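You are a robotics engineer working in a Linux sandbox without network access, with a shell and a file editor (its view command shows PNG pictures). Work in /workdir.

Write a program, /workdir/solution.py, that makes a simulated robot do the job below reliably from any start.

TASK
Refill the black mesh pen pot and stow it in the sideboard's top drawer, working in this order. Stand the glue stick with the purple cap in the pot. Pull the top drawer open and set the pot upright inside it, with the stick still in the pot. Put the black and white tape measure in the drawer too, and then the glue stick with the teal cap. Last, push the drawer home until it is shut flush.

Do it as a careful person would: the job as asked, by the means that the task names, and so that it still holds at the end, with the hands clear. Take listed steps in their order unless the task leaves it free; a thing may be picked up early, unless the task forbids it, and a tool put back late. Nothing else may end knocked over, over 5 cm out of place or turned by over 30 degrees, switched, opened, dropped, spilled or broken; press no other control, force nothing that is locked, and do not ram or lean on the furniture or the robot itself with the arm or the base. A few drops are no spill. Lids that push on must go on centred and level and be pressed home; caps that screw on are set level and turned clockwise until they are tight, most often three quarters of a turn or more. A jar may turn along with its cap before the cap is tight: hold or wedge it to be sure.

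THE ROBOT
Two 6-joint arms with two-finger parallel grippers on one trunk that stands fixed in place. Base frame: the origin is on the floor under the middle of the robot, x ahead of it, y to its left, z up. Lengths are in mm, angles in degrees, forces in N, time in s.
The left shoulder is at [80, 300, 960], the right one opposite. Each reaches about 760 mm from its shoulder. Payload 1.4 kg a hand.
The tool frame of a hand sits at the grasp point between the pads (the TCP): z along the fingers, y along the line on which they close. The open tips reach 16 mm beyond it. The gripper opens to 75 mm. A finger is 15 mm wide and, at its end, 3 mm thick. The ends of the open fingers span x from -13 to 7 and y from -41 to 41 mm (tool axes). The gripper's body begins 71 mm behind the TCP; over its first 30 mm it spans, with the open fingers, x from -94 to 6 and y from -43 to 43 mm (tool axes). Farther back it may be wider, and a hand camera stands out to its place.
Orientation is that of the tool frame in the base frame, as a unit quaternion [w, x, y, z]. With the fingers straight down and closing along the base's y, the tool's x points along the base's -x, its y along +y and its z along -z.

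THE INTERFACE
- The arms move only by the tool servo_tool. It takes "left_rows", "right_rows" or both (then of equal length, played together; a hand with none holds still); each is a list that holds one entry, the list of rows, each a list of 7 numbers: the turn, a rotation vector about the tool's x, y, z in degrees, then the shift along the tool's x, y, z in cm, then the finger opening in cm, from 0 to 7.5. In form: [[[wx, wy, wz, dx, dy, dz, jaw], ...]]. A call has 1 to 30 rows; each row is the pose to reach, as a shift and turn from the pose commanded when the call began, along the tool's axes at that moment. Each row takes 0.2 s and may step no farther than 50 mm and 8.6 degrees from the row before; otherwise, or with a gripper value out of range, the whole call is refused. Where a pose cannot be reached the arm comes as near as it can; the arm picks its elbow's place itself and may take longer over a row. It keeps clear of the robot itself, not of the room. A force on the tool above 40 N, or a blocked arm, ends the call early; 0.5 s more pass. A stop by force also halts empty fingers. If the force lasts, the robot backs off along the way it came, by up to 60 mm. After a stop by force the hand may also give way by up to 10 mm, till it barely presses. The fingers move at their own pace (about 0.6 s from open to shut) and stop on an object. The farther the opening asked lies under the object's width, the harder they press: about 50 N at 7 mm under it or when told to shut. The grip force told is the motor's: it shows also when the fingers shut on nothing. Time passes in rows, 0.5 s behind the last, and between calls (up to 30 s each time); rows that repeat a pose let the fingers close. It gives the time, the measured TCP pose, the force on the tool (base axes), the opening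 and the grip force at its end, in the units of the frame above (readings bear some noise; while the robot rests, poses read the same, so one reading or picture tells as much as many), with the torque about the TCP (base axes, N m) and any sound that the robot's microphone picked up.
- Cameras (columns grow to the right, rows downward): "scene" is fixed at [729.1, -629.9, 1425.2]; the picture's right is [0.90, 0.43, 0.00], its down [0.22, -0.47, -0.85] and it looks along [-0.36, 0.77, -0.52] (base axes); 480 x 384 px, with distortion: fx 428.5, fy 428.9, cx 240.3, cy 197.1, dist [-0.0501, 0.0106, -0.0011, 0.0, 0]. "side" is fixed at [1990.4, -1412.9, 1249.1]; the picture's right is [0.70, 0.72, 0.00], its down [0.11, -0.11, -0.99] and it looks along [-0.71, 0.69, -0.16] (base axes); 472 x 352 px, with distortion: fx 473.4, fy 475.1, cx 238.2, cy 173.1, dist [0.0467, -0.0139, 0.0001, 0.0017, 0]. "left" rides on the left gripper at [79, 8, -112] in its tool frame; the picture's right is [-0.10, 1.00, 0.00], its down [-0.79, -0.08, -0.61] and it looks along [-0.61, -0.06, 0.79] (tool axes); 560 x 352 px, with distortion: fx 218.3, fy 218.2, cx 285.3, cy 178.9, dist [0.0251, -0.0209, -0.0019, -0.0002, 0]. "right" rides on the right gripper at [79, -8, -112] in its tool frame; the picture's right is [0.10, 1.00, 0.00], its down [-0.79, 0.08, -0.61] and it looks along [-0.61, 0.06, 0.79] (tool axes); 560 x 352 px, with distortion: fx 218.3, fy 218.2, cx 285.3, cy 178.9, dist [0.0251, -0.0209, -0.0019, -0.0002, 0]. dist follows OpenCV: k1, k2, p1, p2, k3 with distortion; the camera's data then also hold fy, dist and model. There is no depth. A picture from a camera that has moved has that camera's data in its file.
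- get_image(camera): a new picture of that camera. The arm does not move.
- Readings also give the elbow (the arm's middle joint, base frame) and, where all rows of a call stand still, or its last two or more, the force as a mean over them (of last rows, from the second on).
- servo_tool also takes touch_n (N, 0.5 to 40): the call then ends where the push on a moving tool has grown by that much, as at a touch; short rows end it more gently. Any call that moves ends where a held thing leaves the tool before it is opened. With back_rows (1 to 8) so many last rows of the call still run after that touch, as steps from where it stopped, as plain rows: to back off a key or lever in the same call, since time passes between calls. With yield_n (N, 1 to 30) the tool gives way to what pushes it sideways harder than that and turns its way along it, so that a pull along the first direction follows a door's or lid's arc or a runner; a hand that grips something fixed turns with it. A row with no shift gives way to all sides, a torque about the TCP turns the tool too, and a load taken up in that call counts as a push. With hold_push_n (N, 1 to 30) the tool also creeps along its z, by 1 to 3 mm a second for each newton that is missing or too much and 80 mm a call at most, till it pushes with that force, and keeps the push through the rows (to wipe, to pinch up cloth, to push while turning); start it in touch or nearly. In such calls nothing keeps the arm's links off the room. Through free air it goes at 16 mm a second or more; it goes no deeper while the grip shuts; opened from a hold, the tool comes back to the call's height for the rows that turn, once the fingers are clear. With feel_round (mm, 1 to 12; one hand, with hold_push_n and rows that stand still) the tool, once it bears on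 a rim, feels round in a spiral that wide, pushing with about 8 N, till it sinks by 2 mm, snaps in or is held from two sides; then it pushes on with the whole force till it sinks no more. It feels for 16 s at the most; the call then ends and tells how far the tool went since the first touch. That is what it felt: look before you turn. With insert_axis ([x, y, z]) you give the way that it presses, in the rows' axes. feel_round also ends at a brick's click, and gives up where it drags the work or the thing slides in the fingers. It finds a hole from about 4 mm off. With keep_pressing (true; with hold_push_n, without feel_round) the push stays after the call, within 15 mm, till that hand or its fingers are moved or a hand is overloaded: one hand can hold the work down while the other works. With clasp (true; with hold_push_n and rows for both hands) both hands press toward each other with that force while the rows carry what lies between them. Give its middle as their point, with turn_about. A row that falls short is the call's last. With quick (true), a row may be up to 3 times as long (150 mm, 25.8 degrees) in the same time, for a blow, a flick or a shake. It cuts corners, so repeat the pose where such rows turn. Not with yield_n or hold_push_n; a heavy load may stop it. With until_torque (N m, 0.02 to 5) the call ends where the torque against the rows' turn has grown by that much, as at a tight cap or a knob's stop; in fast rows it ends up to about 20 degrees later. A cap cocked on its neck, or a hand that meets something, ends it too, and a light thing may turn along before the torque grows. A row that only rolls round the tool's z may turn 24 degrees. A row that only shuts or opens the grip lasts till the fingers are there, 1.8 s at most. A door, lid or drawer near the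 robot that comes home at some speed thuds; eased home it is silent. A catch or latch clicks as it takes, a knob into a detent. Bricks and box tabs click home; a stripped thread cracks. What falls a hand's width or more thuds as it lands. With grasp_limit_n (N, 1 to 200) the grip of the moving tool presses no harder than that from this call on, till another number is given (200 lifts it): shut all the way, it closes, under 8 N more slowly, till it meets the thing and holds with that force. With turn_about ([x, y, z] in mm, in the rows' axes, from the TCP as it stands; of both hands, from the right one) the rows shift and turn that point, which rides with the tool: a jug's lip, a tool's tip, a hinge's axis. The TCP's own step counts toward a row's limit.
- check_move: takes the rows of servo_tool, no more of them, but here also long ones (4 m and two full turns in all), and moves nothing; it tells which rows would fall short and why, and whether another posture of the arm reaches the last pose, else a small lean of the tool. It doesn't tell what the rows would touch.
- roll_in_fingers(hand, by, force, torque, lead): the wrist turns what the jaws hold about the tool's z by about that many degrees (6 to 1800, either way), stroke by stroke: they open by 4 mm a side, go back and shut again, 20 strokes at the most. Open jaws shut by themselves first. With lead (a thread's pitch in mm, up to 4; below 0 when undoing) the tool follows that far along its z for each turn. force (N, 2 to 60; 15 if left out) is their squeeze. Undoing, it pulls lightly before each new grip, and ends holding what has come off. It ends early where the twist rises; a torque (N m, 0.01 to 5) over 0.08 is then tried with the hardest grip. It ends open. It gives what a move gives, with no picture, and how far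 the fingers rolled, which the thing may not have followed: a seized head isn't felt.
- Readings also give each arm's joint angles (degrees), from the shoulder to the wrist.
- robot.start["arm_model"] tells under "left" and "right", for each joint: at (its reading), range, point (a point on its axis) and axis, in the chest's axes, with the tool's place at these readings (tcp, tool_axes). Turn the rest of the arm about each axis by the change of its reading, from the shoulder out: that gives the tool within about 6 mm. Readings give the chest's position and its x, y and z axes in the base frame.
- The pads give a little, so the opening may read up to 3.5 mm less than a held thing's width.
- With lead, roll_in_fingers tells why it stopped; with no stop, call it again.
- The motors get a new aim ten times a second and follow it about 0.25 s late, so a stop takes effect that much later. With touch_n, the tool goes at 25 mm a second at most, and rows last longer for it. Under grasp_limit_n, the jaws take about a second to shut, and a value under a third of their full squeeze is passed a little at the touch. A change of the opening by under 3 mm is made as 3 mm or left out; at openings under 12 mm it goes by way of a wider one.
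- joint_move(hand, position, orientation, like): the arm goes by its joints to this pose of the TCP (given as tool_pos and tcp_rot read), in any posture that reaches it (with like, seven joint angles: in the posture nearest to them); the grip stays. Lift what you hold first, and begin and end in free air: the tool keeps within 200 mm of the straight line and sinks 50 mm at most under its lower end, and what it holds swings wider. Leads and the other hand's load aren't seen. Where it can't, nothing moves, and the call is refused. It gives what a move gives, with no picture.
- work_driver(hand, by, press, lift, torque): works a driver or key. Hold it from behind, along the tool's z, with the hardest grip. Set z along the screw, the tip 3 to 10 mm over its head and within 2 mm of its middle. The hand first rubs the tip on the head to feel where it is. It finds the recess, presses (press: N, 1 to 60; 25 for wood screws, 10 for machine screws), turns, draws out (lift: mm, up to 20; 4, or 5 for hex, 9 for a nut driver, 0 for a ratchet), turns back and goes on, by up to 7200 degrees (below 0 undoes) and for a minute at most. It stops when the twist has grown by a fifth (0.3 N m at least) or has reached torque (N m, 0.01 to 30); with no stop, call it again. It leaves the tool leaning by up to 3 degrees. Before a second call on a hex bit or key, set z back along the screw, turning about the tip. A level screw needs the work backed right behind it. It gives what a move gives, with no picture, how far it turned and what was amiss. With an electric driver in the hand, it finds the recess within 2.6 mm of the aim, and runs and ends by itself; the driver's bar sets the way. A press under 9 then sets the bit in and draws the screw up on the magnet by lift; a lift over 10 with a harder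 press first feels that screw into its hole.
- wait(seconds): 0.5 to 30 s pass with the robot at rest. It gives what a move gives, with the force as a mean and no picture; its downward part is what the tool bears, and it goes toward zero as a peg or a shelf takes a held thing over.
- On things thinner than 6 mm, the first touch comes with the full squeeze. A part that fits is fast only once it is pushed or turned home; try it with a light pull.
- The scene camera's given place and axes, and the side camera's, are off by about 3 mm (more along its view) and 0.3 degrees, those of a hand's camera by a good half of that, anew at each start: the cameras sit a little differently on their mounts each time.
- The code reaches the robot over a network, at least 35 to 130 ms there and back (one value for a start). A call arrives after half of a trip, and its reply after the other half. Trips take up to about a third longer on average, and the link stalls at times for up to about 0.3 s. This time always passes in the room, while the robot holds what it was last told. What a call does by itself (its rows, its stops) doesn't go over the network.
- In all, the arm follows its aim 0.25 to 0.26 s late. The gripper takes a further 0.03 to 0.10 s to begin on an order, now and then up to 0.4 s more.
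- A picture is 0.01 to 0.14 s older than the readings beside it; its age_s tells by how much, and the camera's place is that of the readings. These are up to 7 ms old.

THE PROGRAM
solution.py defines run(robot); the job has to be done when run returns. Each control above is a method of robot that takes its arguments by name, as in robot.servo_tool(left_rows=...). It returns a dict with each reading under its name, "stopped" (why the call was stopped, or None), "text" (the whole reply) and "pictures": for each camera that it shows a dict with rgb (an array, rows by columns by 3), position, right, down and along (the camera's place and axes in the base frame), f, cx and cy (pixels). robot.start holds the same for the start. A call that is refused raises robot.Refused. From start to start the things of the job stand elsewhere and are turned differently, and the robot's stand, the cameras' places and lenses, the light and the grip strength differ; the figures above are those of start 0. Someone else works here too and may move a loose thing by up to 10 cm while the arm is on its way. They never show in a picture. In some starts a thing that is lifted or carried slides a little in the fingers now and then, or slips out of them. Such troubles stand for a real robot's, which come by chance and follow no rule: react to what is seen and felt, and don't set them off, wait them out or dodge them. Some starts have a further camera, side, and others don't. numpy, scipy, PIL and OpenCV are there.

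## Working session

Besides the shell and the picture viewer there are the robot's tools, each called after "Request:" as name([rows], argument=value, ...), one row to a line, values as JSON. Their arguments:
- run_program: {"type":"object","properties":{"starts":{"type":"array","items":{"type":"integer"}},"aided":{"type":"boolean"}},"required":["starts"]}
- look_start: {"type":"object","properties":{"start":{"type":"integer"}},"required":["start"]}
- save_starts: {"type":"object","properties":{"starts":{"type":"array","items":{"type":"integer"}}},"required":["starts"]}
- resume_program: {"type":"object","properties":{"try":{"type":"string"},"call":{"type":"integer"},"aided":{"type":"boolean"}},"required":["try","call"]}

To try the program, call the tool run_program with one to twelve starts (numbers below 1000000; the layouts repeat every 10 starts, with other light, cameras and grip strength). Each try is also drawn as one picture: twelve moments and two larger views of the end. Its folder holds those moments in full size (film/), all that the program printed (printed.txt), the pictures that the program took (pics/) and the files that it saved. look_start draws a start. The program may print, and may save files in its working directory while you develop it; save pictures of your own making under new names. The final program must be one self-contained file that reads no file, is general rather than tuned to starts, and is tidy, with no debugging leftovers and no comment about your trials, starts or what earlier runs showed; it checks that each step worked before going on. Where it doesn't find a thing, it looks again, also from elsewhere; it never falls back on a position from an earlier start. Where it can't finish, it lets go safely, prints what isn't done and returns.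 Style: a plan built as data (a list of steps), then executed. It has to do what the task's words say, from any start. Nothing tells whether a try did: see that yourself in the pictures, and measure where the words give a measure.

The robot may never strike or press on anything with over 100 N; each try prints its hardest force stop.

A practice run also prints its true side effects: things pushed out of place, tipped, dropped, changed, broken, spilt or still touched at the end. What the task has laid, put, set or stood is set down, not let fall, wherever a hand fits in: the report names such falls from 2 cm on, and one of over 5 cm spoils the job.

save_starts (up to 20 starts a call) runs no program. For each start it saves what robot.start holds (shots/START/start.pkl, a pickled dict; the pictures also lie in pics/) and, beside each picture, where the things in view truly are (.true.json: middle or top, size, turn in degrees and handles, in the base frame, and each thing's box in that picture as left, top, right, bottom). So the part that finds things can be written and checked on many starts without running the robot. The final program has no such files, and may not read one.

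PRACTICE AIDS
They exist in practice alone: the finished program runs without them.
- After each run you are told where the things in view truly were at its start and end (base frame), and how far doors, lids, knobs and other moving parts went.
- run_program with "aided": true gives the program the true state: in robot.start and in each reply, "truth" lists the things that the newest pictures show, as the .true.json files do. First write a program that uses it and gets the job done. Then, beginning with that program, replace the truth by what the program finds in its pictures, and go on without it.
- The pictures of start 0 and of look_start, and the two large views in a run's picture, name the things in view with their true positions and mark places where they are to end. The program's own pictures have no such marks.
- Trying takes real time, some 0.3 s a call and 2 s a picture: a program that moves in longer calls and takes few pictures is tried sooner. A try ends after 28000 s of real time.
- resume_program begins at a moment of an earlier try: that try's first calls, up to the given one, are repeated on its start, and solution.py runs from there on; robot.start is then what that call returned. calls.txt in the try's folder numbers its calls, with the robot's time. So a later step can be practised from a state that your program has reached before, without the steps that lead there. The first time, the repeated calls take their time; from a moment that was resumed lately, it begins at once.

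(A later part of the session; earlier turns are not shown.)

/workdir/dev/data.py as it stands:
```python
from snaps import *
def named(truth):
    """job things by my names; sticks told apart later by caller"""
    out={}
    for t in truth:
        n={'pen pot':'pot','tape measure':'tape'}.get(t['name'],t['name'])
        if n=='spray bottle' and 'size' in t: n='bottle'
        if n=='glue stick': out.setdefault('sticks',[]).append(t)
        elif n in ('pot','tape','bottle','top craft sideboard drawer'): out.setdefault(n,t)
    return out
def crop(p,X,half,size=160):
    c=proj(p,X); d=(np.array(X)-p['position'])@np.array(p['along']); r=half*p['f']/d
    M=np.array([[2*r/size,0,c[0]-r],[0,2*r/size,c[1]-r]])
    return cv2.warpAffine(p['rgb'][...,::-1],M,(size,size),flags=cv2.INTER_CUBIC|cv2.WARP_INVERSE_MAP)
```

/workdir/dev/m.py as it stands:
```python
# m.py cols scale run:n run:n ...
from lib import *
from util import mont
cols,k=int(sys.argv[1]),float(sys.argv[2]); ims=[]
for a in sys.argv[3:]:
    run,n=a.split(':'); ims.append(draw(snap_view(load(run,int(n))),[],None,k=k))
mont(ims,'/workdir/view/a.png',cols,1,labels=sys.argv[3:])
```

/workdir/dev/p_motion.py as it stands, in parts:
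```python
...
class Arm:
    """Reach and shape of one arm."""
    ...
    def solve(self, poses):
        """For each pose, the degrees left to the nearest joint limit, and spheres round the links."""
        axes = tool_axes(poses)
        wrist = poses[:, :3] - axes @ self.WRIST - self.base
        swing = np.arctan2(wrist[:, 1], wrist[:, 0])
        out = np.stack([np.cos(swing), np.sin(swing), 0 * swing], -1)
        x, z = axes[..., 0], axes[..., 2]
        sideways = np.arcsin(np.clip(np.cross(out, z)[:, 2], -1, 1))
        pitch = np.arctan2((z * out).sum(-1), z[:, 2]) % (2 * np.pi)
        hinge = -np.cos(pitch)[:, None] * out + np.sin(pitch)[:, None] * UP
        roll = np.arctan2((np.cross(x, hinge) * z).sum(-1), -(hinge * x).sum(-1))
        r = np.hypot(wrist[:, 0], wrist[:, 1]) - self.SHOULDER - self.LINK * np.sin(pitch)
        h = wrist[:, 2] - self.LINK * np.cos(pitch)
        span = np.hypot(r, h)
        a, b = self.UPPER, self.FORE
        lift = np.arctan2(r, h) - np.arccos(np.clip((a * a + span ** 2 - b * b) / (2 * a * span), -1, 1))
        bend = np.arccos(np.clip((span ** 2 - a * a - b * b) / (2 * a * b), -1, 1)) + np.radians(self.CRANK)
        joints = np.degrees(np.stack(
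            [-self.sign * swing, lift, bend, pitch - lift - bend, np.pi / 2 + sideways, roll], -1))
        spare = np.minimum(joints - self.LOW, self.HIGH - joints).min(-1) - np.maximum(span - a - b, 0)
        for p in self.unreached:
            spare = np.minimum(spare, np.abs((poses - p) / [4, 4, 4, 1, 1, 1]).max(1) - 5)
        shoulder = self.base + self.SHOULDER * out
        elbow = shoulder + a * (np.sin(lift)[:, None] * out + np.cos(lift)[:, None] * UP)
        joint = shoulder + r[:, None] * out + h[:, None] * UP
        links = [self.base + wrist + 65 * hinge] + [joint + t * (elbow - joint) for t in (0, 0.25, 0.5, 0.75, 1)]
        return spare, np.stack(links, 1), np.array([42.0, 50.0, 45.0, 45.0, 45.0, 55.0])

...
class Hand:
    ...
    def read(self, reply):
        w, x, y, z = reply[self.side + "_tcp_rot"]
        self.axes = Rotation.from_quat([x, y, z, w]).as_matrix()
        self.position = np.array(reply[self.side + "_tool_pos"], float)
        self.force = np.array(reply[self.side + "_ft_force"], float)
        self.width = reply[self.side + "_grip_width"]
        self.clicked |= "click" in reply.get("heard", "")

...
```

Request:
run_program(starts=[9,23,24,31,36,47], aided=true)

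```text
start 9: the program ran to its end; ended at 305 s after 191 calls; force stops 0; side effects: none; picture: runs/012_start9/film.png
truly, at the start (base frame, mm): glue stick middle [440.0, 457.0, 848.0], turned -62.0 degrees; pen pot middle [563.0, 206.0, 849.0], turned 41.0 degrees; top craft sideboard drawer middle [675.0, 180.0, 630.0], slid to 0.0 (shut 0.0, open 308.0); tape measure middle [277.0, 507.0, 833.0], turned 55.0 degrees; glue stick middle [366.0, 469.0, 848.0], turned -103.0 degrees; sponge middle [445.0, 332.0, 816.0]; spray bottle trigger middle [603.0, 542.0, 1025.0], turned to -0.0 degrees (shut 0.0, open 20.0); spray bottle middle [629.0, 516.0, 935.0], turned -45.0 degrees
truly, at the end (base frame, mm): glue stick middle [712.0, 139.0, 628.0], turned -114.0 degrees; pen pot middle [713.0, 137.0, 624.0], turned 15.0 degrees; top craft sideboard drawer middle [675.0, 180.0, 630.0], slid to -0.0 (shut 0.0, open 308.0); tape measure middle [662.0, 227.0, 609.0], turned -62.0 degrees; glue stick middle [630.0, 175.0, 624.0], turned -172.0 degrees; sponge middle [445.0, 332.0, 816.0]; spray bottle trigger middle [603.0, 542.0, 1025.0], turned to -0.0 degrees (shut 0.0, open 20.0); spray bottle middle [629.0, 516.0, 935.0], turned -45.0 degrees
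truly, parts that move: top craft sideboard drawer slides from 0 (shut) to 308 (open) mm: 0 at the start, 0 to 263.7 on the way, -0 at the end; spray bottle trigger turns from 0 (shut) to 20 (open) degrees: -0 at the start, -0 to -0 on the way, -0 at the end; hot glue stick slides from 0 (shut) to 29 (open) mm: 0 at the start, 0 to 0 on the way, 0 at the end; glue gun switch slides from 0 (shut) to 10 (open) mm: 0 at the start, 0 to 0 on the way, 0 at the end; glue gun trigger slides from 0 (shut) to 10 (open) mm: -0 at the start, -0 to -0 on the way, -0 at the end; middle craft sideboard drawer slides from 0 (shut) to 308 (open) mm: 0 at the start, 0 to 0 on the way, 0 at the end; craft scale tare button slides from 0 (shut) to 2 (open) mm: -0 at the start, -0 to -0 on the way, -0 at the end; left craft sideboard door turns from 0 (shut) to 108 (open) degrees: 0 at the start, 0 to 0 on the way, 0 at the end

start 23: the simulator could not run this start; take another

start 24: the program ran to its end; ended at 322 s after 189 calls; force stops 0; side effects: none; picture: runs/012_start24/film.png
truly, at the start (base frame, mm): glue stick middle [636.0, 395.0, 848.0], turned -59.0 degrees; pen pot middle [531.0, 166.0, 849.0], turned -38.0 degrees; top craft sideboard drawer middle [675.0, 180.0, 630.0], slid to 0.0 (shut 0.0, open 308.0); tape measure middle [373.0, 480.0, 833.0], turned 158.0 degrees; glue stick middle [521.0, 411.0, 848.0], turned 175.0 degrees; sponge middle [445.0, 332.0, 816.0]; spray bottle trigger middle [603.0, 542.0, 1025.0], turned to -0.0 degrees (shut 0.0, open 20.0); spray bottle middle [629.0, 516.0, 935.0], turned -45.0 degrees
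truly, at the end (base frame, mm): glue stick middle [513.0, 54.0, 628.0], turned -115.0 degrees; pen pot middle [502.0, 35.0, 624.0], turned -48.0 degrees; top craft sideboard drawer middle [493.0, -2.0, 630.0], slid to 256.5 (shut 0.0, open 308.0); top craft sideboard drawer inside top [534.0, 39.0, 576.0], turned -45.0 degrees; tape measure middle [528.0, -58.0, 609.0], turned 140.0 degrees; glue stick middle [455.0, -23.0, 624.0], turned 120.0 degrees; glue gun switch middle [729.0, 159.0, 838.0], slid to 0.0 (shut 0.0, open 10.0); hot glue stick middle [706.0, 185.0, 818.0], slid to 0.0 (shut 0.0, open 29.0); glue gun trigger middle [722.0, 114.0, 818.0], slid to -0.0 (shut 0.0, open 10.0); cordless glue gun middle [733.0, 101.0, 818.0], turned -45.0 degrees; silicone glue mat middle [728.0, 106.0, 801.0], turned -135.0 degrees; sponge middle [445.0, 332.0, 816.0]; plywood gift tag middle [806.0, 297.0, 801.0], turned -135.0 degrees; plywood gift tag middle [714.0, 389.0, 801.0], turned -49.0 degrees; spray bottle middle [629.0, 516.0, 935.0], turned -45.0 degrees; spray bottle trigger middle [603.0, 542.0, 1025.0], turned to -0.0 degrees (shut 0.0, open 20.0)
truly, parts that move: top craft sideboard drawer slides from 0 (shut) to 308 (open) mm: 0 at the start, 0 to 256.5 on the way, 256.5 at the end; spray bottle trigger turns from 0 (shut) to 20 (open) degrees: -0 at the start, -0 to -0 on the way, -0 at the end; hot glue stick slides from 0 (shut) to 29 (open) mm: 0 at the start, 0 to 0 on the way, 0 at the end; glue gun switch slides from 0 (shut) to 10 (open) mm: 0 at the start, 0 to 0 on the way, 0 at the end; glue gun trigger slides from 0 (shut) to 10 (open) mm: -0 at the start, -0 to -0 on the way, -0 at the end; middle craft sideboard drawer slides from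 0 (shut) to 308 (open) mm: 0 at the start, 0 to 0 on the way, 0 at the end; left craft sideboard door turns from 0 (shut) to 108 (open) degrees: 0 at the start, 0 to 0 on the way, 0 at the end; craft scale tare button slides from 0 (shut) to 2 (open) mm: -0 at the start, -0 to -0 on the way, -0 at the end
put the teal glue stick in the drawer: the check failed
put the teal glue stick in the drawer: cannot find the teal stick
put the teal glue stick in the drawer: cannot find the teal stick
put the teal glue stick in the drawer: cannot find the teal stick
Not done: put the teal glue stick in the drawer; push the drawer shut; take the hands clear

start 31: the program ran to its end; ended at 299 s after 184 calls; force stops 0; side effects: none; picture: runs/012_start31/film.png
truly, at the start (base frame, mm): glue stick middle [596.0, 360.0, 848.0], turned 125.0 degrees; pen pot middle [489.0, 289.0, 849.0], turned -114.0 degrees; top craft sideboard drawer middle [639.0, 215.0, 630.0], slid to 0.0 (shut 0.0, open 308.0); tape measure middle [313.0, 517.0, 833.0], turned 53.0 degrees; glue stick middle [408.0, 554.0, 848.0], turned -158.0 degrees; sponge middle [410.0, 368.0, 816.0]; spray bottle trigger middle [568.0, 577.0, 1025.0], turned to -0.0 degrees (shut 0.0, open 20.0); spray bottle middle [594.0, 552.0, 935.0], turned -45.0 degrees
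truly, at the end (base frame, mm): glue stick middle [482.0, 77.0, 628.0], turned 42.0 degrees; pen pot middle [472.0, 76.0, 624.0], turned -150.0 degrees; top craft sideboard drawer middle [467.0, 43.0, 630.0], slid to 242.9 (shut 0.0, open 308.0); top craft sideboard drawer inside top [508.0, 84.0, 576.0], turned -45.0 degrees; tape measure middle [525.0, -24.0, 609.0], turned -22.0 degrees; glue stick middle [489.0, 24.0, 624.0], turned 105.0 degrees; glue gun switch middle [694.0, 195.0, 838.0], slid to 0.0 (shut 0.0, open 10.0); glue gun trigger middle [687.0, 149.0, 818.0], slid to -0.0 (shut 0.0, open 10.0); hot glue stick middle [671.0, 220.0, 818.0], slid to 0.0 (shut 0.0, open 29.0); cordless glue gun middle [697.0, 136.0, 818.0], turned -45.0 degrees; silicone glue mat middle [693.0, 141.0, 801.0], turned -135.0 degrees; sponge middle [410.0, 368.0, 816.0]; plywood gift tag middle [771.0, 332.0, 801.0], turned -135.0 degrees; plywood gift tag middle [679.0, 424.0, 801.0], turned -49.0 degrees; spray bottle middle [594.0, 552.0, 935.0], turned -45.0 degrees; spray bottle trigger middle [568.0, 577.0, 1025.0], turned to -0.0 degrees (shut 0.0, open 20.0)
truly, parts that move: top craft sideboard drawer slides from 0 (shut) to 308 (open) mm: 0 at the start, 0 to 243 on the way, 242.9 at the end; spray bottle trigger turns from 0 (shut) to 20 (open) degrees: -0 at the start, -0 to -0 on the way, -0 at the end; hot glue stick slides from 0 (shut) to 29 (open) mm: 0 at the start, 0 to 0 on the way, 0 at the end; glue gun switch slides from 0 (shut) to 10 (open) mm: 0 at the start, 0 to 0 on the way, 0 at the end; glue gun trigger slides from 0 (shut) to 10 (open) mm: -0 at the start, -0 to -0 on the way, -0 at the end; middle craft sideboard drawer slides from 0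 (shut) to 308 (open) mm: 0 at the start, 0 to 0 on the way, 0 at the end; left craft sideboard door turns from 0 (shut) to 108 (open) degrees: 0 at the start, 0 to 0 on the way, 0 at the end; right craft sideboard door turns from 0 (shut) to 108 (open) degrees: 0 at the start, 0 to 0 on the way, 0 at the end
put the teal glue stick in the drawer: the check failed
put the teal glue stick in the drawer: cannot find the teal stick
put the teal glue stick in the drawer: cannot find the teal stick
put the teal glue stick in the drawer: cannot find the teal stick
Not done: put the teal glue stick in the drawer; push the drawer shut; take the hands clear

start 36: the program ran to its end; ended at 409 s after 248 calls; force stops 3, the hardest at 40 N; side effects: none; picture: runs/012_start36/film.png
truly, at the start (base frame, mm): glue stick middle [418.0, 499.0, 848.0], turned 66.0 degrees; pen pot middle [469.0, 291.0, 849.0], turned -142.0 degrees; top craft sideboard drawer middle [604.0, 250.0, 630.0], slid to 0.0 (shut 0.0, open 308.0); tape measure middle [210.0, 543.0, 833.0], turned -162.0 degrees; glue stick middle [377.0, 573.0, 848.0], turned -82.0 degrees; sponge middle [375.0, 403.0, 816.0]; spray bottle trigger middle [533.0, 613.0, 1025.0], turned to -0.0 degrees (shut 0.0, open 20.0); spray bottle middle [559.0, 587.0, 935.0], turned -45.0 degrees
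truly, at the end (base frame, mm): glue stick middle [665.0, 205.0, 628.0], turned -11.0 degrees; pen pot middle [664.0, 205.0, 624.0], turned 170.0 degrees; top craft sideboard drawer middle [604.0, 250.0, 630.0], slid to -0.0 (shut 0.0, open 308.0); tape measure middle [584.0, 266.0, 609.0], turned 135.0 degrees; glue stick middle [540.0, 242.0, 624.0], turned -158.0 degrees; silicone glue mat middle [658.0, 177.0, 801.0], turned -135.0 degrees; glue gun trigger middle [652.0, 184.0, 818.0], slid to -0.0 (shut 0.0, open 10.0); cordless glue gun middle [662.0, 172.0, 818.0], turned -45.0 degrees; sponge middle [375.0, 403.0, 816.0]; hot glue stick middle [635.0, 256.0, 818.0], slid to 0.0 (shut 0.0, open 29.0); glue gun switch middle [659.0, 230.0, 838.0], slid to 0.0 (shut 0.0, open 10.0); thread spool middle [723.0, 250.0, 597.0], turned -48.0 degrees; thread spool middle [686.0, 289.0, 597.0], turned -46.0 degrees; thread spool middle [762.0, 209.0, 597.0], turned -45.0 degrees; thread spool middle [718.0, 321.0, 597.0], turned -42.0 degrees; thread spool middle [758.0, 287.0, 597.0], turned -43.0 degrees
truly, parts that move: top craft sideboard drawer slides from 0 (shut) to 308 (open) mm: 0 at the start, 0 to 233 on the way, -0 at the end; spray bottle trigger turns from 0 (shut) to 20 (open) degrees: -0 at the start, -0 to -0 on the way, -0 at the end; glue gun trigger slides from 0 (shut) to 10 (open) mm: -0 at the start, -0 to -0 on the way, -0 at the end; glue gun switch slides from 0 (shut) to 10 (open) mm: 0 at the start, 0 to 0 on the way, 0 at the end; hot glue stick slides from 0 (shut) to 29 (open) mm: 0 at the start, 0 to 0 on the way, 0 at the end; craft scale tare button slides from 0 (shut) to 2 (open) mm: -0 at the start, -0 to -0 on the way, -0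 at the end; middle craft sideboard drawer slides from 0 (shut) to 308 (open) mm: 0 at the start, 0 to 0 on the way, 0 at the end; left craft sideboard door turns from 0 (shut) to 108 (open) degrees: 0 at the start, 0 to 0 on the way, 0 at the end
push the drawer shut: the right arm was stopped on its way
push the drawer shut: the check failed
push the drawer shut: the check failed
push the drawer shut: the check failed
Not done: push the drawer shut; take the hands clear

start 47: the program ran to its end; ended at 307 s after 180 calls; force stops 1, the hardest at 40 N; side effects: none; picture: runs/012_start47/film.png
truly, at the start (base frame, mm): glue stick middle [528.0, 493.0, 848.0], turned -143.0 degrees; pen pot middle [602.0, 397.0, 849.0], turned -37.0 degrees; top craft sideboard drawer middle [675.0, 250.0, 630.0], slid to 0.0 (shut 0.0, open 308.0); tape measure middle [274.0, 526.0, 833.0], turned -75.0 degrees; glue stick middle [411.0, 554.0, 848.0], turned 87.0 degrees; sponge middle [445.0, 403.0, 816.0]; spray bottle trigger middle [603.0, 613.0, 1025.0], turned to -0.0 degrees (shut 0.0, open 20.0); spray bottle middle [629.0, 587.0, 935.0], turned -45.0 degrees
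truly, at the end (base frame, mm): glue stick middle [720.0, 185.0, 628.0], turned 136.0 degrees; pen pot middle [717.0, 178.0, 624.0], turned -126.0 degrees; top craft sideboard drawer middle [675.0, 250.0, 630.0], slid to -0.0 (shut 0.0, open 308.0); tape measure middle [663.0, 269.0, 609.0], turned 121.0 degrees; glue stick middle [612.0, 259.0, 624.0], turned 17.0 degrees; sponge middle [445.0, 403.0, 816.0]; spray bottle trigger middle [603.0, 613.0, 1025.0], turned to -0.0 degrees (shut 0.0, open 20.0); spray bottle middle [629.0, 587.0, 935.0], turned -45.0 degrees
truly, parts that move: top craft sideboard drawer slides from 0 (shut) to 308 (open) mm: 0 at the start, 0 to 266.5 on the way, -0 at the end; spray bottle trigger turns from 0 (shut) to 20 (open) degrees: -0 at the start, -0 to -0 on the way, -0 at the end; hot glue stick slides from 0 (shut) to 29 (open) mm: 0 at the start, 0 to 0 on the way, 0 at the end; glue gun switch slides from 0 (shut) to 10 (open) mm: 0 at the start, 0 to 0 on the way, 0 at the end; glue gun trigger slides from 0 (shut) to 10 (open) mm: -0 at the start, -0 to -0 on the way, -0 at the end; middle craft sideboard drawer slides from 0 (shut) to 308 (open) mm: 0 at the start, 0 to 0 on the way, 0 at the end; craft scale tare button slides from 0 (shut) to 2 (open) mm: -0 at the start, -0 to -0 on the way, -0 at the end; left craft sideboard door turns from 0 (shut) to 108 (open) degrees: 0 at the start, 0 to 0 on the way, 0 at the end
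```

```bash
cd /workdir && for s in 24 31; do echo ---- $s; grep -a -A14 "=== stowed (teal" runs/012_start$s/log.txt | head -18 | cut -c1-220; done; echo ---- 36; grep -a -A70 "=== shut_drawer" runs/012_start36/log.txt | head -90 | cut -c1-250; echo --- 47; grep -a -B6 -A6 "RESYNC" runs/012_start47/log.txt | cut -c1-250
```

```text
---- 24
=== stowed (teal stick,(-55,115))
> travel (left,[449.1 27.0 900.0 -35.1 5.0 0.0])
 l #158 t268 aim [449.1 27.0 900.0 -35.1 5.0 0.0] err [0.2 -2.4 2.7] F [-7.5 4.2 -1.4] w74.9  
snap 28 left
   T glue stick [513.0, 54.0, 628.0] tilt 0 z [579.0, 676.0]
   T pen pot [502.0, 35.0, 624.0] tilt 0 z [575.0, 673.0]
   T tape measure [528.0, -58.0, 609.0] tilt 1 z [575.0, 643.0]
   T glue stick [455.0, -23.0, 624.0] tilt 0 z [575.0, 672.0]
< spot (teal stick,.,50) False S([451.8 -34.5 576.0] yaw-40 tilt0 q1.00) raw S([470.4 -43.6 563.8] yaw147 tilt1 q0.29) droop [-0.5 1.3 2.0]
=== stowed -> False board ([567.6 69.0 0.0],-44.5,255.0)
=== stow (teal stick,(-55,115))
> pick (teal stick,.)
 > seek (teal stick)
  > travel (left,[270.0 390.0 1040.0 20.0 20.0 0.0])
   l #160 t272 aim [270.0 390.0 1040.0 20.0 20.0 0.0] err [0.1 1.2 -3.6] F [0.8 -0.5 -1.6] w74.9  
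---- 31
=== stowed (teal stick,(-55,115))
> travel (left,[415.8 66.1 900.0 -33.3 5.0 0.0])
 l #153 t249 aim [415.8 66.1 900.0 -33.3 5.0 0.0] err [0.6 -0.7 -5.5] F [5.5 -4.0 -0.4] w74.7  
snap 27 left
   T glue stick [482.0, 77.0, 628.0] tilt 0 z [579.0, 676.0]
   T pen pot [472.0, 76.0, 624.0] tilt 0 z [575.0, 673.0]
   T tape measure [525.0, -24.0, 609.0] tilt 1 z [575.0, 643.0]
   T glue stick [489.0, 24.0, 624.0] tilt 0 z [575.0, 672.0]
< spot (teal stick,.,50) False S([485.3 16.1 576.0] yaw-64 tilt0 q1.00) raw S([490.6 25.2 576.6] yaw135 tilt0 q0.32) droop [-1.3 -2.3 0.3]
=== stowed -> False board ([531.0 103.6 0.0],-45.3,239.0)
=== stow (teal stick,(-55,115))
> pick (teal stick,.)
 > seek (teal stick)
  > travel (left,[270.0 390.0 1040.0 20.0 20.0 0.0])
   l #155 t253 aim [270.0 390.0 1040.0 20.0 20.0 0.0] err [1.5 1.3 -4.0] F [0.5 -1.2 -1.6] w74.7  
---- 36
=== shut_drawer ()
> travel (left,[270.0 390.0 1040.0 20.0 20.0 0.0])
 l #169 t268 aim [270.0 390.0 1040.0 20.0 20.0 0.0] err [-1.2 1.3 -2.9] F [0.2 -0.8 -1.8] w74.6  
> travel (right,[408.4 -151.4 730.0 -24.5 0.0 80.0])
 r #170 t272 aim [408.4 -151.4 730.0 -24.5 0.0 80.0] err [2.4 -4.1 1.3] F [-0.2 -1.3 2.6] w0.0  
r #171 t276 aim [478.5 -80.1 730.0 -24.5 0.0 80.0] err [-12.5 -15.1 3.1] F [-7.8 -12.1 6.5] w0.0  
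r #172 t281 aim [548.7 -8.8 730.0 -24.5 0.0 80.0] err [-14.7 -17.4 5.1] F [-12.6 -11.3 8.3] w0.0  
r #173 t284 aim [597.5 40.8 730.0 -24.5 0.0 80.0] err [-13.7 -16.0 6.4] F [-12.6 -11.0 6.4] w0.0  
r #174 t285 aim [600.3 43.7 730.0 -24.5 0.0 80.0] err [-13.3 -15.6 6.6] F [-9.1 -11.1 5.2] w0.0  
r #175 t287 aim [603.1 46.5 730.0 -24.5 0.0 80.0] err [-13.7 -16.0 6.8] F [-12.4 -11.1 8.1] w0.0  
r #176 t289 aim [605.9 49.4 730.0 -24.5 0.0 80.0] err [-13.4 -15.6 6.6] F [-13.0 -11.8 8.5] w0.0  
r #177 t290 aim [608.7 52.2 730.0 -24.5 0.0 80.0] err [-13.4 -15.5 6.7] F [-11.8 -11.0 6.2] w0.0  
r #178 t292 aim [611.5 55.1 730.0 -24.5 0.0 80.0] err [-12.5 -15.0 7.0] F [-12.6 -11.8 7.0] w0.0  
r #179 t293 aim [614.3 57.9 730.0 -24.5 0.0 80.0] err [-12.3 -14.5 7.0] F [-11.6 -10.9 6.7] w0.0  
r #180 t295 aim [617.2 60.8 730.0 -24.5 0.0 80.0] err [-12.4 -14.6 7.0] F [-11.0 -11.0 7.1] w0.0  
r #181 t297 aim [620.0 63.6 730.0 -24.5 0.0 80.0] err [-13.3 -15.4 7.0] F [-12.5 -12.0 8.1] w0.0 click 
r #182 t298 aim [621.7 65.4 730.0 -24.5 0.0 80.0] err [-14.8 -17.1 6.9] F [-12.8 -13.0 6.3] w0.0  
r #183 t298 aim [623.5 67.2 730.0 -24.5 0.0 80.0] err [-16.4 -18.8 6.8] F [-11.3 -12.2 5.5] w0.0  
r #184 t300 aim [625.2 69.0 730.0 -24.5 0.0 80.0] err [-17.7 -20.4 6.9] F [-7.8 -12.0 5.2] w0.0  
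r #185 t300 aim [627.0 70.7 730.0 -24.5 0.0 80.0] err [-19.5 -22.0 7.1] F [-4.1 -11.5 3.2] w0.0  
r #186 t301 aim [628.7 72.5 730.0 -24.5 0.0 80.0] err [-21.2 -23.8 7.1] F [-3.9 -12.1 2.3] w0.0  
r #187 t302 aim [630.5 74.3 730.0 -24.5 0.0 80.0] err [-22.8 -25.5 7.0] F [-4.8 -11.5 2.1] w0.0  
r #188 t303 aim [632.2 76.1 730.0 -24.5 0.0 80.0] err [-24.5 -27.4 7.0] F [-3.6 -12.0 2.5] w0.0  
r #189 t304 aim [634.0 77.9 730.0 -24.5 0.0 80.0] err [-26.3 -29.2 7.0] F [-3.3 -12.4 2.7] w0.0  
r #190 t305 aim [635.7 79.7 730.0 -24.5 0.0 80.0] err [-28.0 -31.0 7.1] F [-3.6 -11.8 2.8] w0.0  
r #191 t306 aim [637.5 81.4 730.0 -24.5 0.0 80.0] err [-29.8 -32.5 7.0] F [-3.1 -12.2 2.4] w0.0  
r #192 t307 aim [639.2 83.2 730.0 -24.5 0.0 80.0] err [-31.5 -34.3 7.1] F [-3.5 -11.0 3.1] w0.0  
r #193 t307 aim [641.0 85.0 730.0 -24.5 0.0 80.0] err [-33.3 -36.1 7.1] F [-2.5 -12.2 2.5] w0.0   RESYNC
r #194 t309 aim [576.1 16.8 737.1 -31.7 -16.1 81.4] err [9.0 28.7 -14.3] F [7.8 2.8 -7.2] w0.0  
=== shut_drawer -> None board ([488.0 143.4 0.0],-44.5,0.0)
=== drawer_shut ()
> travel (right,[333.7 -13.4 760.0 45.5 45.0 0.0])
 r #195 t315 aim [333.7 -13.4 760.0 45.5 45.0 0.0] err [11.5 70.9 -3.3] F [-0.5 0.4 2.4] w62.4   RESYNC
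 !! TROUBLE the right arm was stopped on its way
=== shut_drawer ()
> travel (right,[499.9 77.0 700.0 -34.5 0.0 80.0])
 r #196 t320 aim [499.9 77.0 700.0 -34.5 0.0 80.0] err [-0.5 0.2 -5.4] F [-2.2 -0.9 3.1] w0.0  
r #197 t322 aim [514.1 91.4 700.0 -34.5 0.0 80.0] err [2.0 -0.7 -0.8] F [-2.1 -1.5 3.9] w0.0  
r #198 t324 aim [516.9 94.3 700.0 -34.5 0.0 80.0] err [2.3 -2.0 -0.2] F [-2.7 -1.9 3.7] w0.0  
r #199 t325 aim [519.7 97.1 700.0 -34.5 0.0 80.0] err [1.2 -2.7 -1.9] F [-3.7 -2.0 3.4] w0.0  
r #200 t327 aim [522.5 100.0 700.0 -34.5 0.0 80.0] err [1.5 -2.6 -2.5] F [-3.1 -3.5 3.3] w0.0  
r #201 t328 aim [525.3 102.8 700.0 -34.5 0.0 80.0] err [1.4 -2.8 -2.0] F [-3.9 -2.8 3.1] w0.0  
r #202 t330 aim [528.1 105.7 700.0 -34.5 0.0 80.0] err [1.7 -1.8 -1.0] F [-3.1 -2.2 3.9] w0.0  
r #203 t332 aim [530.9 108.5 700.0 -34.5 0.0 80.0] err [1.7 -2.2 -1.2] F [-2.6 -2.5 3.7] w0.0  
r #204 t333 aim [533.7 111.4 700.0 -34.5 0.0 80.0] err [2.7 -1.6 0.0] F [-3.6 -2.4 4.8] w0.0  
r #205 t335 aim [536.5 114.2 700.0 -34.5 0.0 80.0] err [2.5 -2.3 -0.5] F [-3.3 -2.6 4.6] w0.0  
r #206 t336 aim [539.3 117.1 700.0 -34.5 0.0 80.0] err [0.3 -3.9 -2.7] F [-6.6 -5.7 5.2] w0.0  
r #207 t338 aim [542.1 119.9 700.0 -34.5 0.0 80.0] err [-2.6 -6.1 -5.1] F [-7.8 -7.7 4.3] w0.0  
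r #208 t340 aim [544.9 122.8 700.0 -34.5 0.0 80.0] err [-5.4 -8.7 -7.0] F [-11.8 -10.5 7.4] w0.0  
r #209 t341 aim [547.7 125.6 700.0 -34.5 0.0 80.0] err [-8.3 -11.0 -8.6] F [-12.4 -13.1 8.3] w0.0  
r #210 t343 aim [550.5 128.5 700.0 -34.5 0.0 80.0] err [-10.9 -13.9 -9.5] F [-15.6 -16.2 9.8] w0.0  
r #211 t344 aim [553.3 131.4 700.0 -34.5 0.0 80.0] err [-13.5 -16.3 -10.1] F [-16.6 -19.2 11.4] w0.0  
r #212 t346 aim [556.1 134.2 700.0 -34.5 0.0 80.0] err [-22.3 -17.5 -10.3] F [-4.6 -2.6 3.9] w0.0  stopped in row 5 (right hand): the force on the tool passed its limit at 40 N (the readings are from after the RESYNC
r #213 t348 aim [502.2 84.6 689.7 -33.6 -7.4 81.4] err [1.7 0.1 -11.7] F [2.4 1.4 -4.9] w0.0  
=== shut_drawer -> None board ([488.0 143.4 0.0],-44.5,0.0)
=== drawer_shut ()
=== drawer_shut -> False board ([488.0 143.4 0.0],-44.5,0.0)
=== shut_drawer ()
> travel (right,[499.9 77.0 700.0 -34.5 0.0 80.0])
 r #214 t354 aim [499.9 77.0 700.0 -34.5 0.0 80.0] err [5.7 1.0 1.6] F [-2.5 -0.4 3.7] w0.0  
r #215 t356 aim [510.6 87.9 700.0 -34.5 0.0 80.0] err [6.8 0.2 4.9] F [-2.0 -2.4 2.6] w0.0  
r #216 t358 aim [513.4 90.8 700.0 -34.5 0.0 80.0] err [6.4 -0.9 5.1] F [-3.4 -2.4 4.7] w0.0  
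r #217 t359 aim [516.2 93.6 700.0 -34.5 0.0 80.0] err [6.6 -1.1 4.7] F [-3.2 -3.4 3.9] w0.0  
r #218 t361 aim [519.0 96.5 700.0 -34.5 0.0 80.0] err [7.3 -1.5 4.3] F [-2.7 -1.7 4.1] w0.0  
r #219 t362 aim [521.8 99.3 700.0 -34.5 0.0 80.0] err [8.2 -1.2 4.7] F [-3.5 -2.7 3.4] w0.0  
r #220 t364 aim [524.6 102.2 700.0 -34.5 0.0 80.0] err [7.4 -0.6 4.7] F [-2.5 -1.9 3.4] w0.0  
r #221 t366 aim [527.4 105.0 700.0 -34.5 0.0 80.0] err [7.6 -1.9 6.1] F [-2.8 -2.7 3.4] w0.0  
r #222 t367 aim [530.2 107.9 700.0 -34.5 0.0 80.0] err [8.2 -1.4 5.9] F [-3.2 -2.0 4.2] w0.0  
r #223 t369 aim [533.0 110.7 700.0 -34.5 0.0 80.0] err [8.6 -2.0 6.3] F [-3.6 -3.0 4.6] w0.0  
r #224 t370 aim [535.8 113.6 700.0 -34.5 0.0 80.0] err [6.8 -4.0 4.7] F [-6.6 -5.2 6.0] w0.0  
r #225 t372 aim [538.7 116.4 700.0 -34.5 0.0 80.0] err [4.2 -6.3 2.5] F [-9.0 -7.5 6.6] w0.0  
r #226 t374 aim [541.5 119.3 700.0 -34.5 0.0 80.0] err [1.4 -9.3 0.8] F [-11.9 -11.4 8.2] w0.0  
r #227 t375 aim [544.3 122.1 700.0 -34.5 0.0 80.0] err [-1.3 -11.5 -0.9] F [-14.9 -14.7 9.5] w0.3  
r #228 t377 aim [547.1 125.0 700.0 -34.5 0.0 80.0] err [-3.9 -14.3 -1.2] F [-16.5 -17.8 10.4] w0.3  
r #229 t378 aim [549.9 127.8 700.0 -34.5 0.0 80.0] err [-6.5 -16.8 -1.5] F [-17.8 -20.3 12.2] w0.3  
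r #230 t380 aim [552.7 130.7 700.0 -34.5 0.0 80.0] err [-13.5 -18.2 0.2] F [0.3 -0.5 -2.0] w0.0  stopped in row 5 (right hand): the force on the tool passed its limit at 40 N (the readings are from after the RESYNC
r #231 t382 aim [507.6 80.4 700.2 -34.1 -5.0 82.3] err [-2.5 0.1 -10.9] F [3.7 3.0 -5.1] w0.0  
=== shut_drawer -> None board ([488.0 143.4 0.0],-44.5,0.0)
=== drawer_shut ()
=== drawer_shut -> False board ([488.0 143.4 0.0],-44.5,0.0)
=== shut_drawer ()
> travel (right,[499.9 77.0 700.0 -34.5 0.0 80.0])
 r #232 t383 aim [499.9 77.0 700.0 -34.5 0.0 80.0] err [0.9 -3.0 -9.9] F [3.4 1.2 -5.0] w0.0  
r #233 t385 aim [515.0 92.4 700.0 -34.5 0.0 80.0] err [6.5 0.0 6.9] F [-3.1 -1.4 3.7] w0.0  
r #234 t386 aim [517.8 95.2 700.0 -34.5 0.0 80.0] err [6.0 -0.6 4.5] F [-3.9 -1.9 3.8] w0.0  
r #235 t388 aim [520.6 98.1 700.0 -34.5 0.0 80.0] err [6.5 -1.8 4.9] F [-3.1 -2.9 2.4] w0.0  
r #236 t390 aim [523.4 100.9 700.0 -34.5 0.0 80.0] err [6.4 -1.0 4.4] F [-2.7 -1.8 4.5] w0.0  
r #237 t391 aim [526.2 103.8 700.0 -34.5 0.0 80.0] err [7.6 -1.5 5.6] F [-2.1 -3.6 4.3] w0.0  
r #238 t393 aim [529.0 106.6 700.0 -34.5 0.0 80.0] err [6.0 -1.6 5.2] F [-4.4 -3.4 3.9] w0.0  
r #239 t394 aim [531.8 109.5 700.0 -34.5 0.0 80.0] err [7.3 -1.7 5.9] F [-3.8 -2.4 3.9] w0.0  
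--- 47
r #170 t286 aim [656.2 69.8 730.0 -44.9 0.0 70.0] err [-5.1 -8.6 0.6] F [-13.9 -10.1 6.5] w0.0  
r #171 t287 aim [659.0 72.7 730.0 -44.9 0.0 70.0] err [-4.3 -8.0 0.4] F [-13.6 -10.3 6.9] w0.0  
r #172 t289 aim [661.8 75.5 730.0 -44.9 0.0 70.0] err [-3.1 -7.2 0.4] F [-12.1 -8.9 6.2] w0.0  
r #173 t290 aim [664.7 78.3 730.0 -44.9 0.0 70.0] err [-2.9 -7.4 0.2] F [-9.0 -8.5 4.7] w0.0  
r #174 t292 aim [667.5 81.2 730.0 -44.9 0.0 70.0] err [-2.9 -8.3 -0.4] F [-3.3 -5.0 1.7] w0.0 click 
r #175 t293 aim [669.3 82.9 730.0 -44.9 0.0 70.0] err [-3.2 -9.2 -1.7] F [3.1 -3.7 -0.4] w0.0  
r #176 t294 aim [671.0 84.7 730.0 -44.9 0.0 70.0] err [-14.6 -13.0 -16.6] F [-4.9 -1.7 3.2] w0.0  stopped in row 2 (right hand): the force on the tool passed its limit at 40 N (the readings are from after the RESYNC
r #177 t296 aim [624.6 39.8 713.4 -49.0 -9.5 67.3] err [9.1 6.0 26.6] F [-9.6 -3.6 5.5] w0.0  
=== shut_drawer -> None board ([562.8 131.9 0.0],-44.9,0.0)
=== drawer_shut ()
> travel (right,[407.6 -24.0 760.0 45.1 45.0 0.0])
 r #178 t302 aim [407.6 -24.0 760.0 45.1 45.0 0.0] err [4.6 6.1 6.6] F [0.1 0.7 1.4] w62.3  
snap 27 right
```

```bash
cd /workdir/dev && cat fake.py push.py; cat > t4.py <<'E'
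from lib import *
A=Arm('right')
import inspect,re
src=open('/workdir/dev/p_motion.py').read().replace("        for p in self.unreached:","        print(joints.round(0),(span-a-b).round(0))\n        for p in self.unreached:")
g={};exec(src,g);A=g['Arm']('right')
for p in ([597.5,40.8,730,-24.5,0,80],[620,63.6,730,-24.5,0,80],[641,85,730,-24.5,0,80],[656.2,69.8,730,-44.9,0,70],[671,84.7,730,-44.9,0,70],[556.1,134.2,700,-34.5,0,80]):
    print(A.solve(np.array([p],float))[0])
E
python3 t4.py; python3 push.py 012 011 2>&1 | tail -20; cat ../runs/012_start36/calls.txt | sed -n '178,196p' | cut -c1-200
```

```text
from lib import *
import lib
exec(compile(open('/workdir/dev/p_job.py').read(),'p_job','exec'),globals())
def fake_job(origin,pulled=0.,things={},yaw=-45.):
    st=pickle.load(open('/workdir/shots/0/start.pkl','rb')); r=type('R',(),dict(start=st,Refused=Exception)); j=Job(r)
    j.board=Sideboard(np.r_[origin[:2],0.],yaw,pulled); j.things=dict(things); return j
import re,sys,numpy as np
for run in sys.argv[1:]:
    t=open(f'/workdir/runs/{run}/log.txt').read(); t=t[t.index('=== shut_drawer (' if '=== shut_drawer (' in t else '=== '):]
    print(run); o=[]
    for l in t.split('\n'):
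        if 'drawer top' in l or 'T top' in l: o.append('T'+l.split('slid')[-1])
        m=re.match(r'\s*r #(\d+) t(\d+) aim \[(.*?)\] err \[(.*?)\] F \[(.*?)\] w(\S+)(.*)',l)
        if m and float(m[6])<1:
            a,e,F=(np.array(m[k].split(),float) for k in (3,4,5)); V=np.array([.7071,.7071,0])
            o.append('%s:%.0f(%.0f,z%.0f,F%.0f)%s%s'%(m[1],(a[:3]+e)@V,-e@V,e[2],-F@V,' CLICK' if 'click' in m[7] else '',' STOP'+re.search(r'row (\d+)',m[7])[1]+'\n' if 'stopped' in m[7] else ''))
    print(' '.join(o))
[[ 19.  92.  55. -43. 136.  80.]] [-34.]
[26.1]
[[ 20. 102.  33. -30. 134.  80.]] [-7.]
[7.5]
[[ 21. 110.  14. -20. 133.  80.]] [19.]
[-29.9]
[[ 24.  92.  44. -25. 110.  82.]] [-18.]
[19.3]
[[ 25. 106.  14.  -9. 109.  83.]] [1.]
[-11.8]
[[ 32.  95.  58. -53. 113.  86.]] [-39.]
[22.7]
Traceback (most recent call last):
  File "/workdir/dev/push.py", line 3, in <module>
    t=open(f'/workdir/runs/{run}/log.txt').read(); t=t[t.index('=== shut_drawer (' if '=== shut_drawer (' in t else '=== '):]
      ~~~~^^^^^^^^^^^^^^^^^^^^^^^^^^^^^^^^
FileNotFoundError: [Errno 2] No such file or directory: '/workdir/runs/012/log.txt'
178 291.8 s servo_tool
179 293.4 s servo_tool
180 295.0 s servo_tool
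181 296.6 s servo_tool
182 297.5 s servo_tool
183 298.5 s servo_tool
184 299.5 s servo_tool
185 300.5 s servo_tool
186 301.3 s servo_tool
187 302.3 s servo_tool
188 303.0 s servo_tool
189 304.0 s servo_tool
190 304.8 s servo_tool
191 305.6 s servo_tool
192 306.6 s servo_tool
193 307.4 s servo_tool
194 309.4 s servo_tool
195 315.3 s servo_tool
196 320.4 s servo_tool
```

```bash
cd /workdir/dev && python3 m.py 2 1.6 012_start24:28 012_start31:27 && echo ok
```

```text
ok
```

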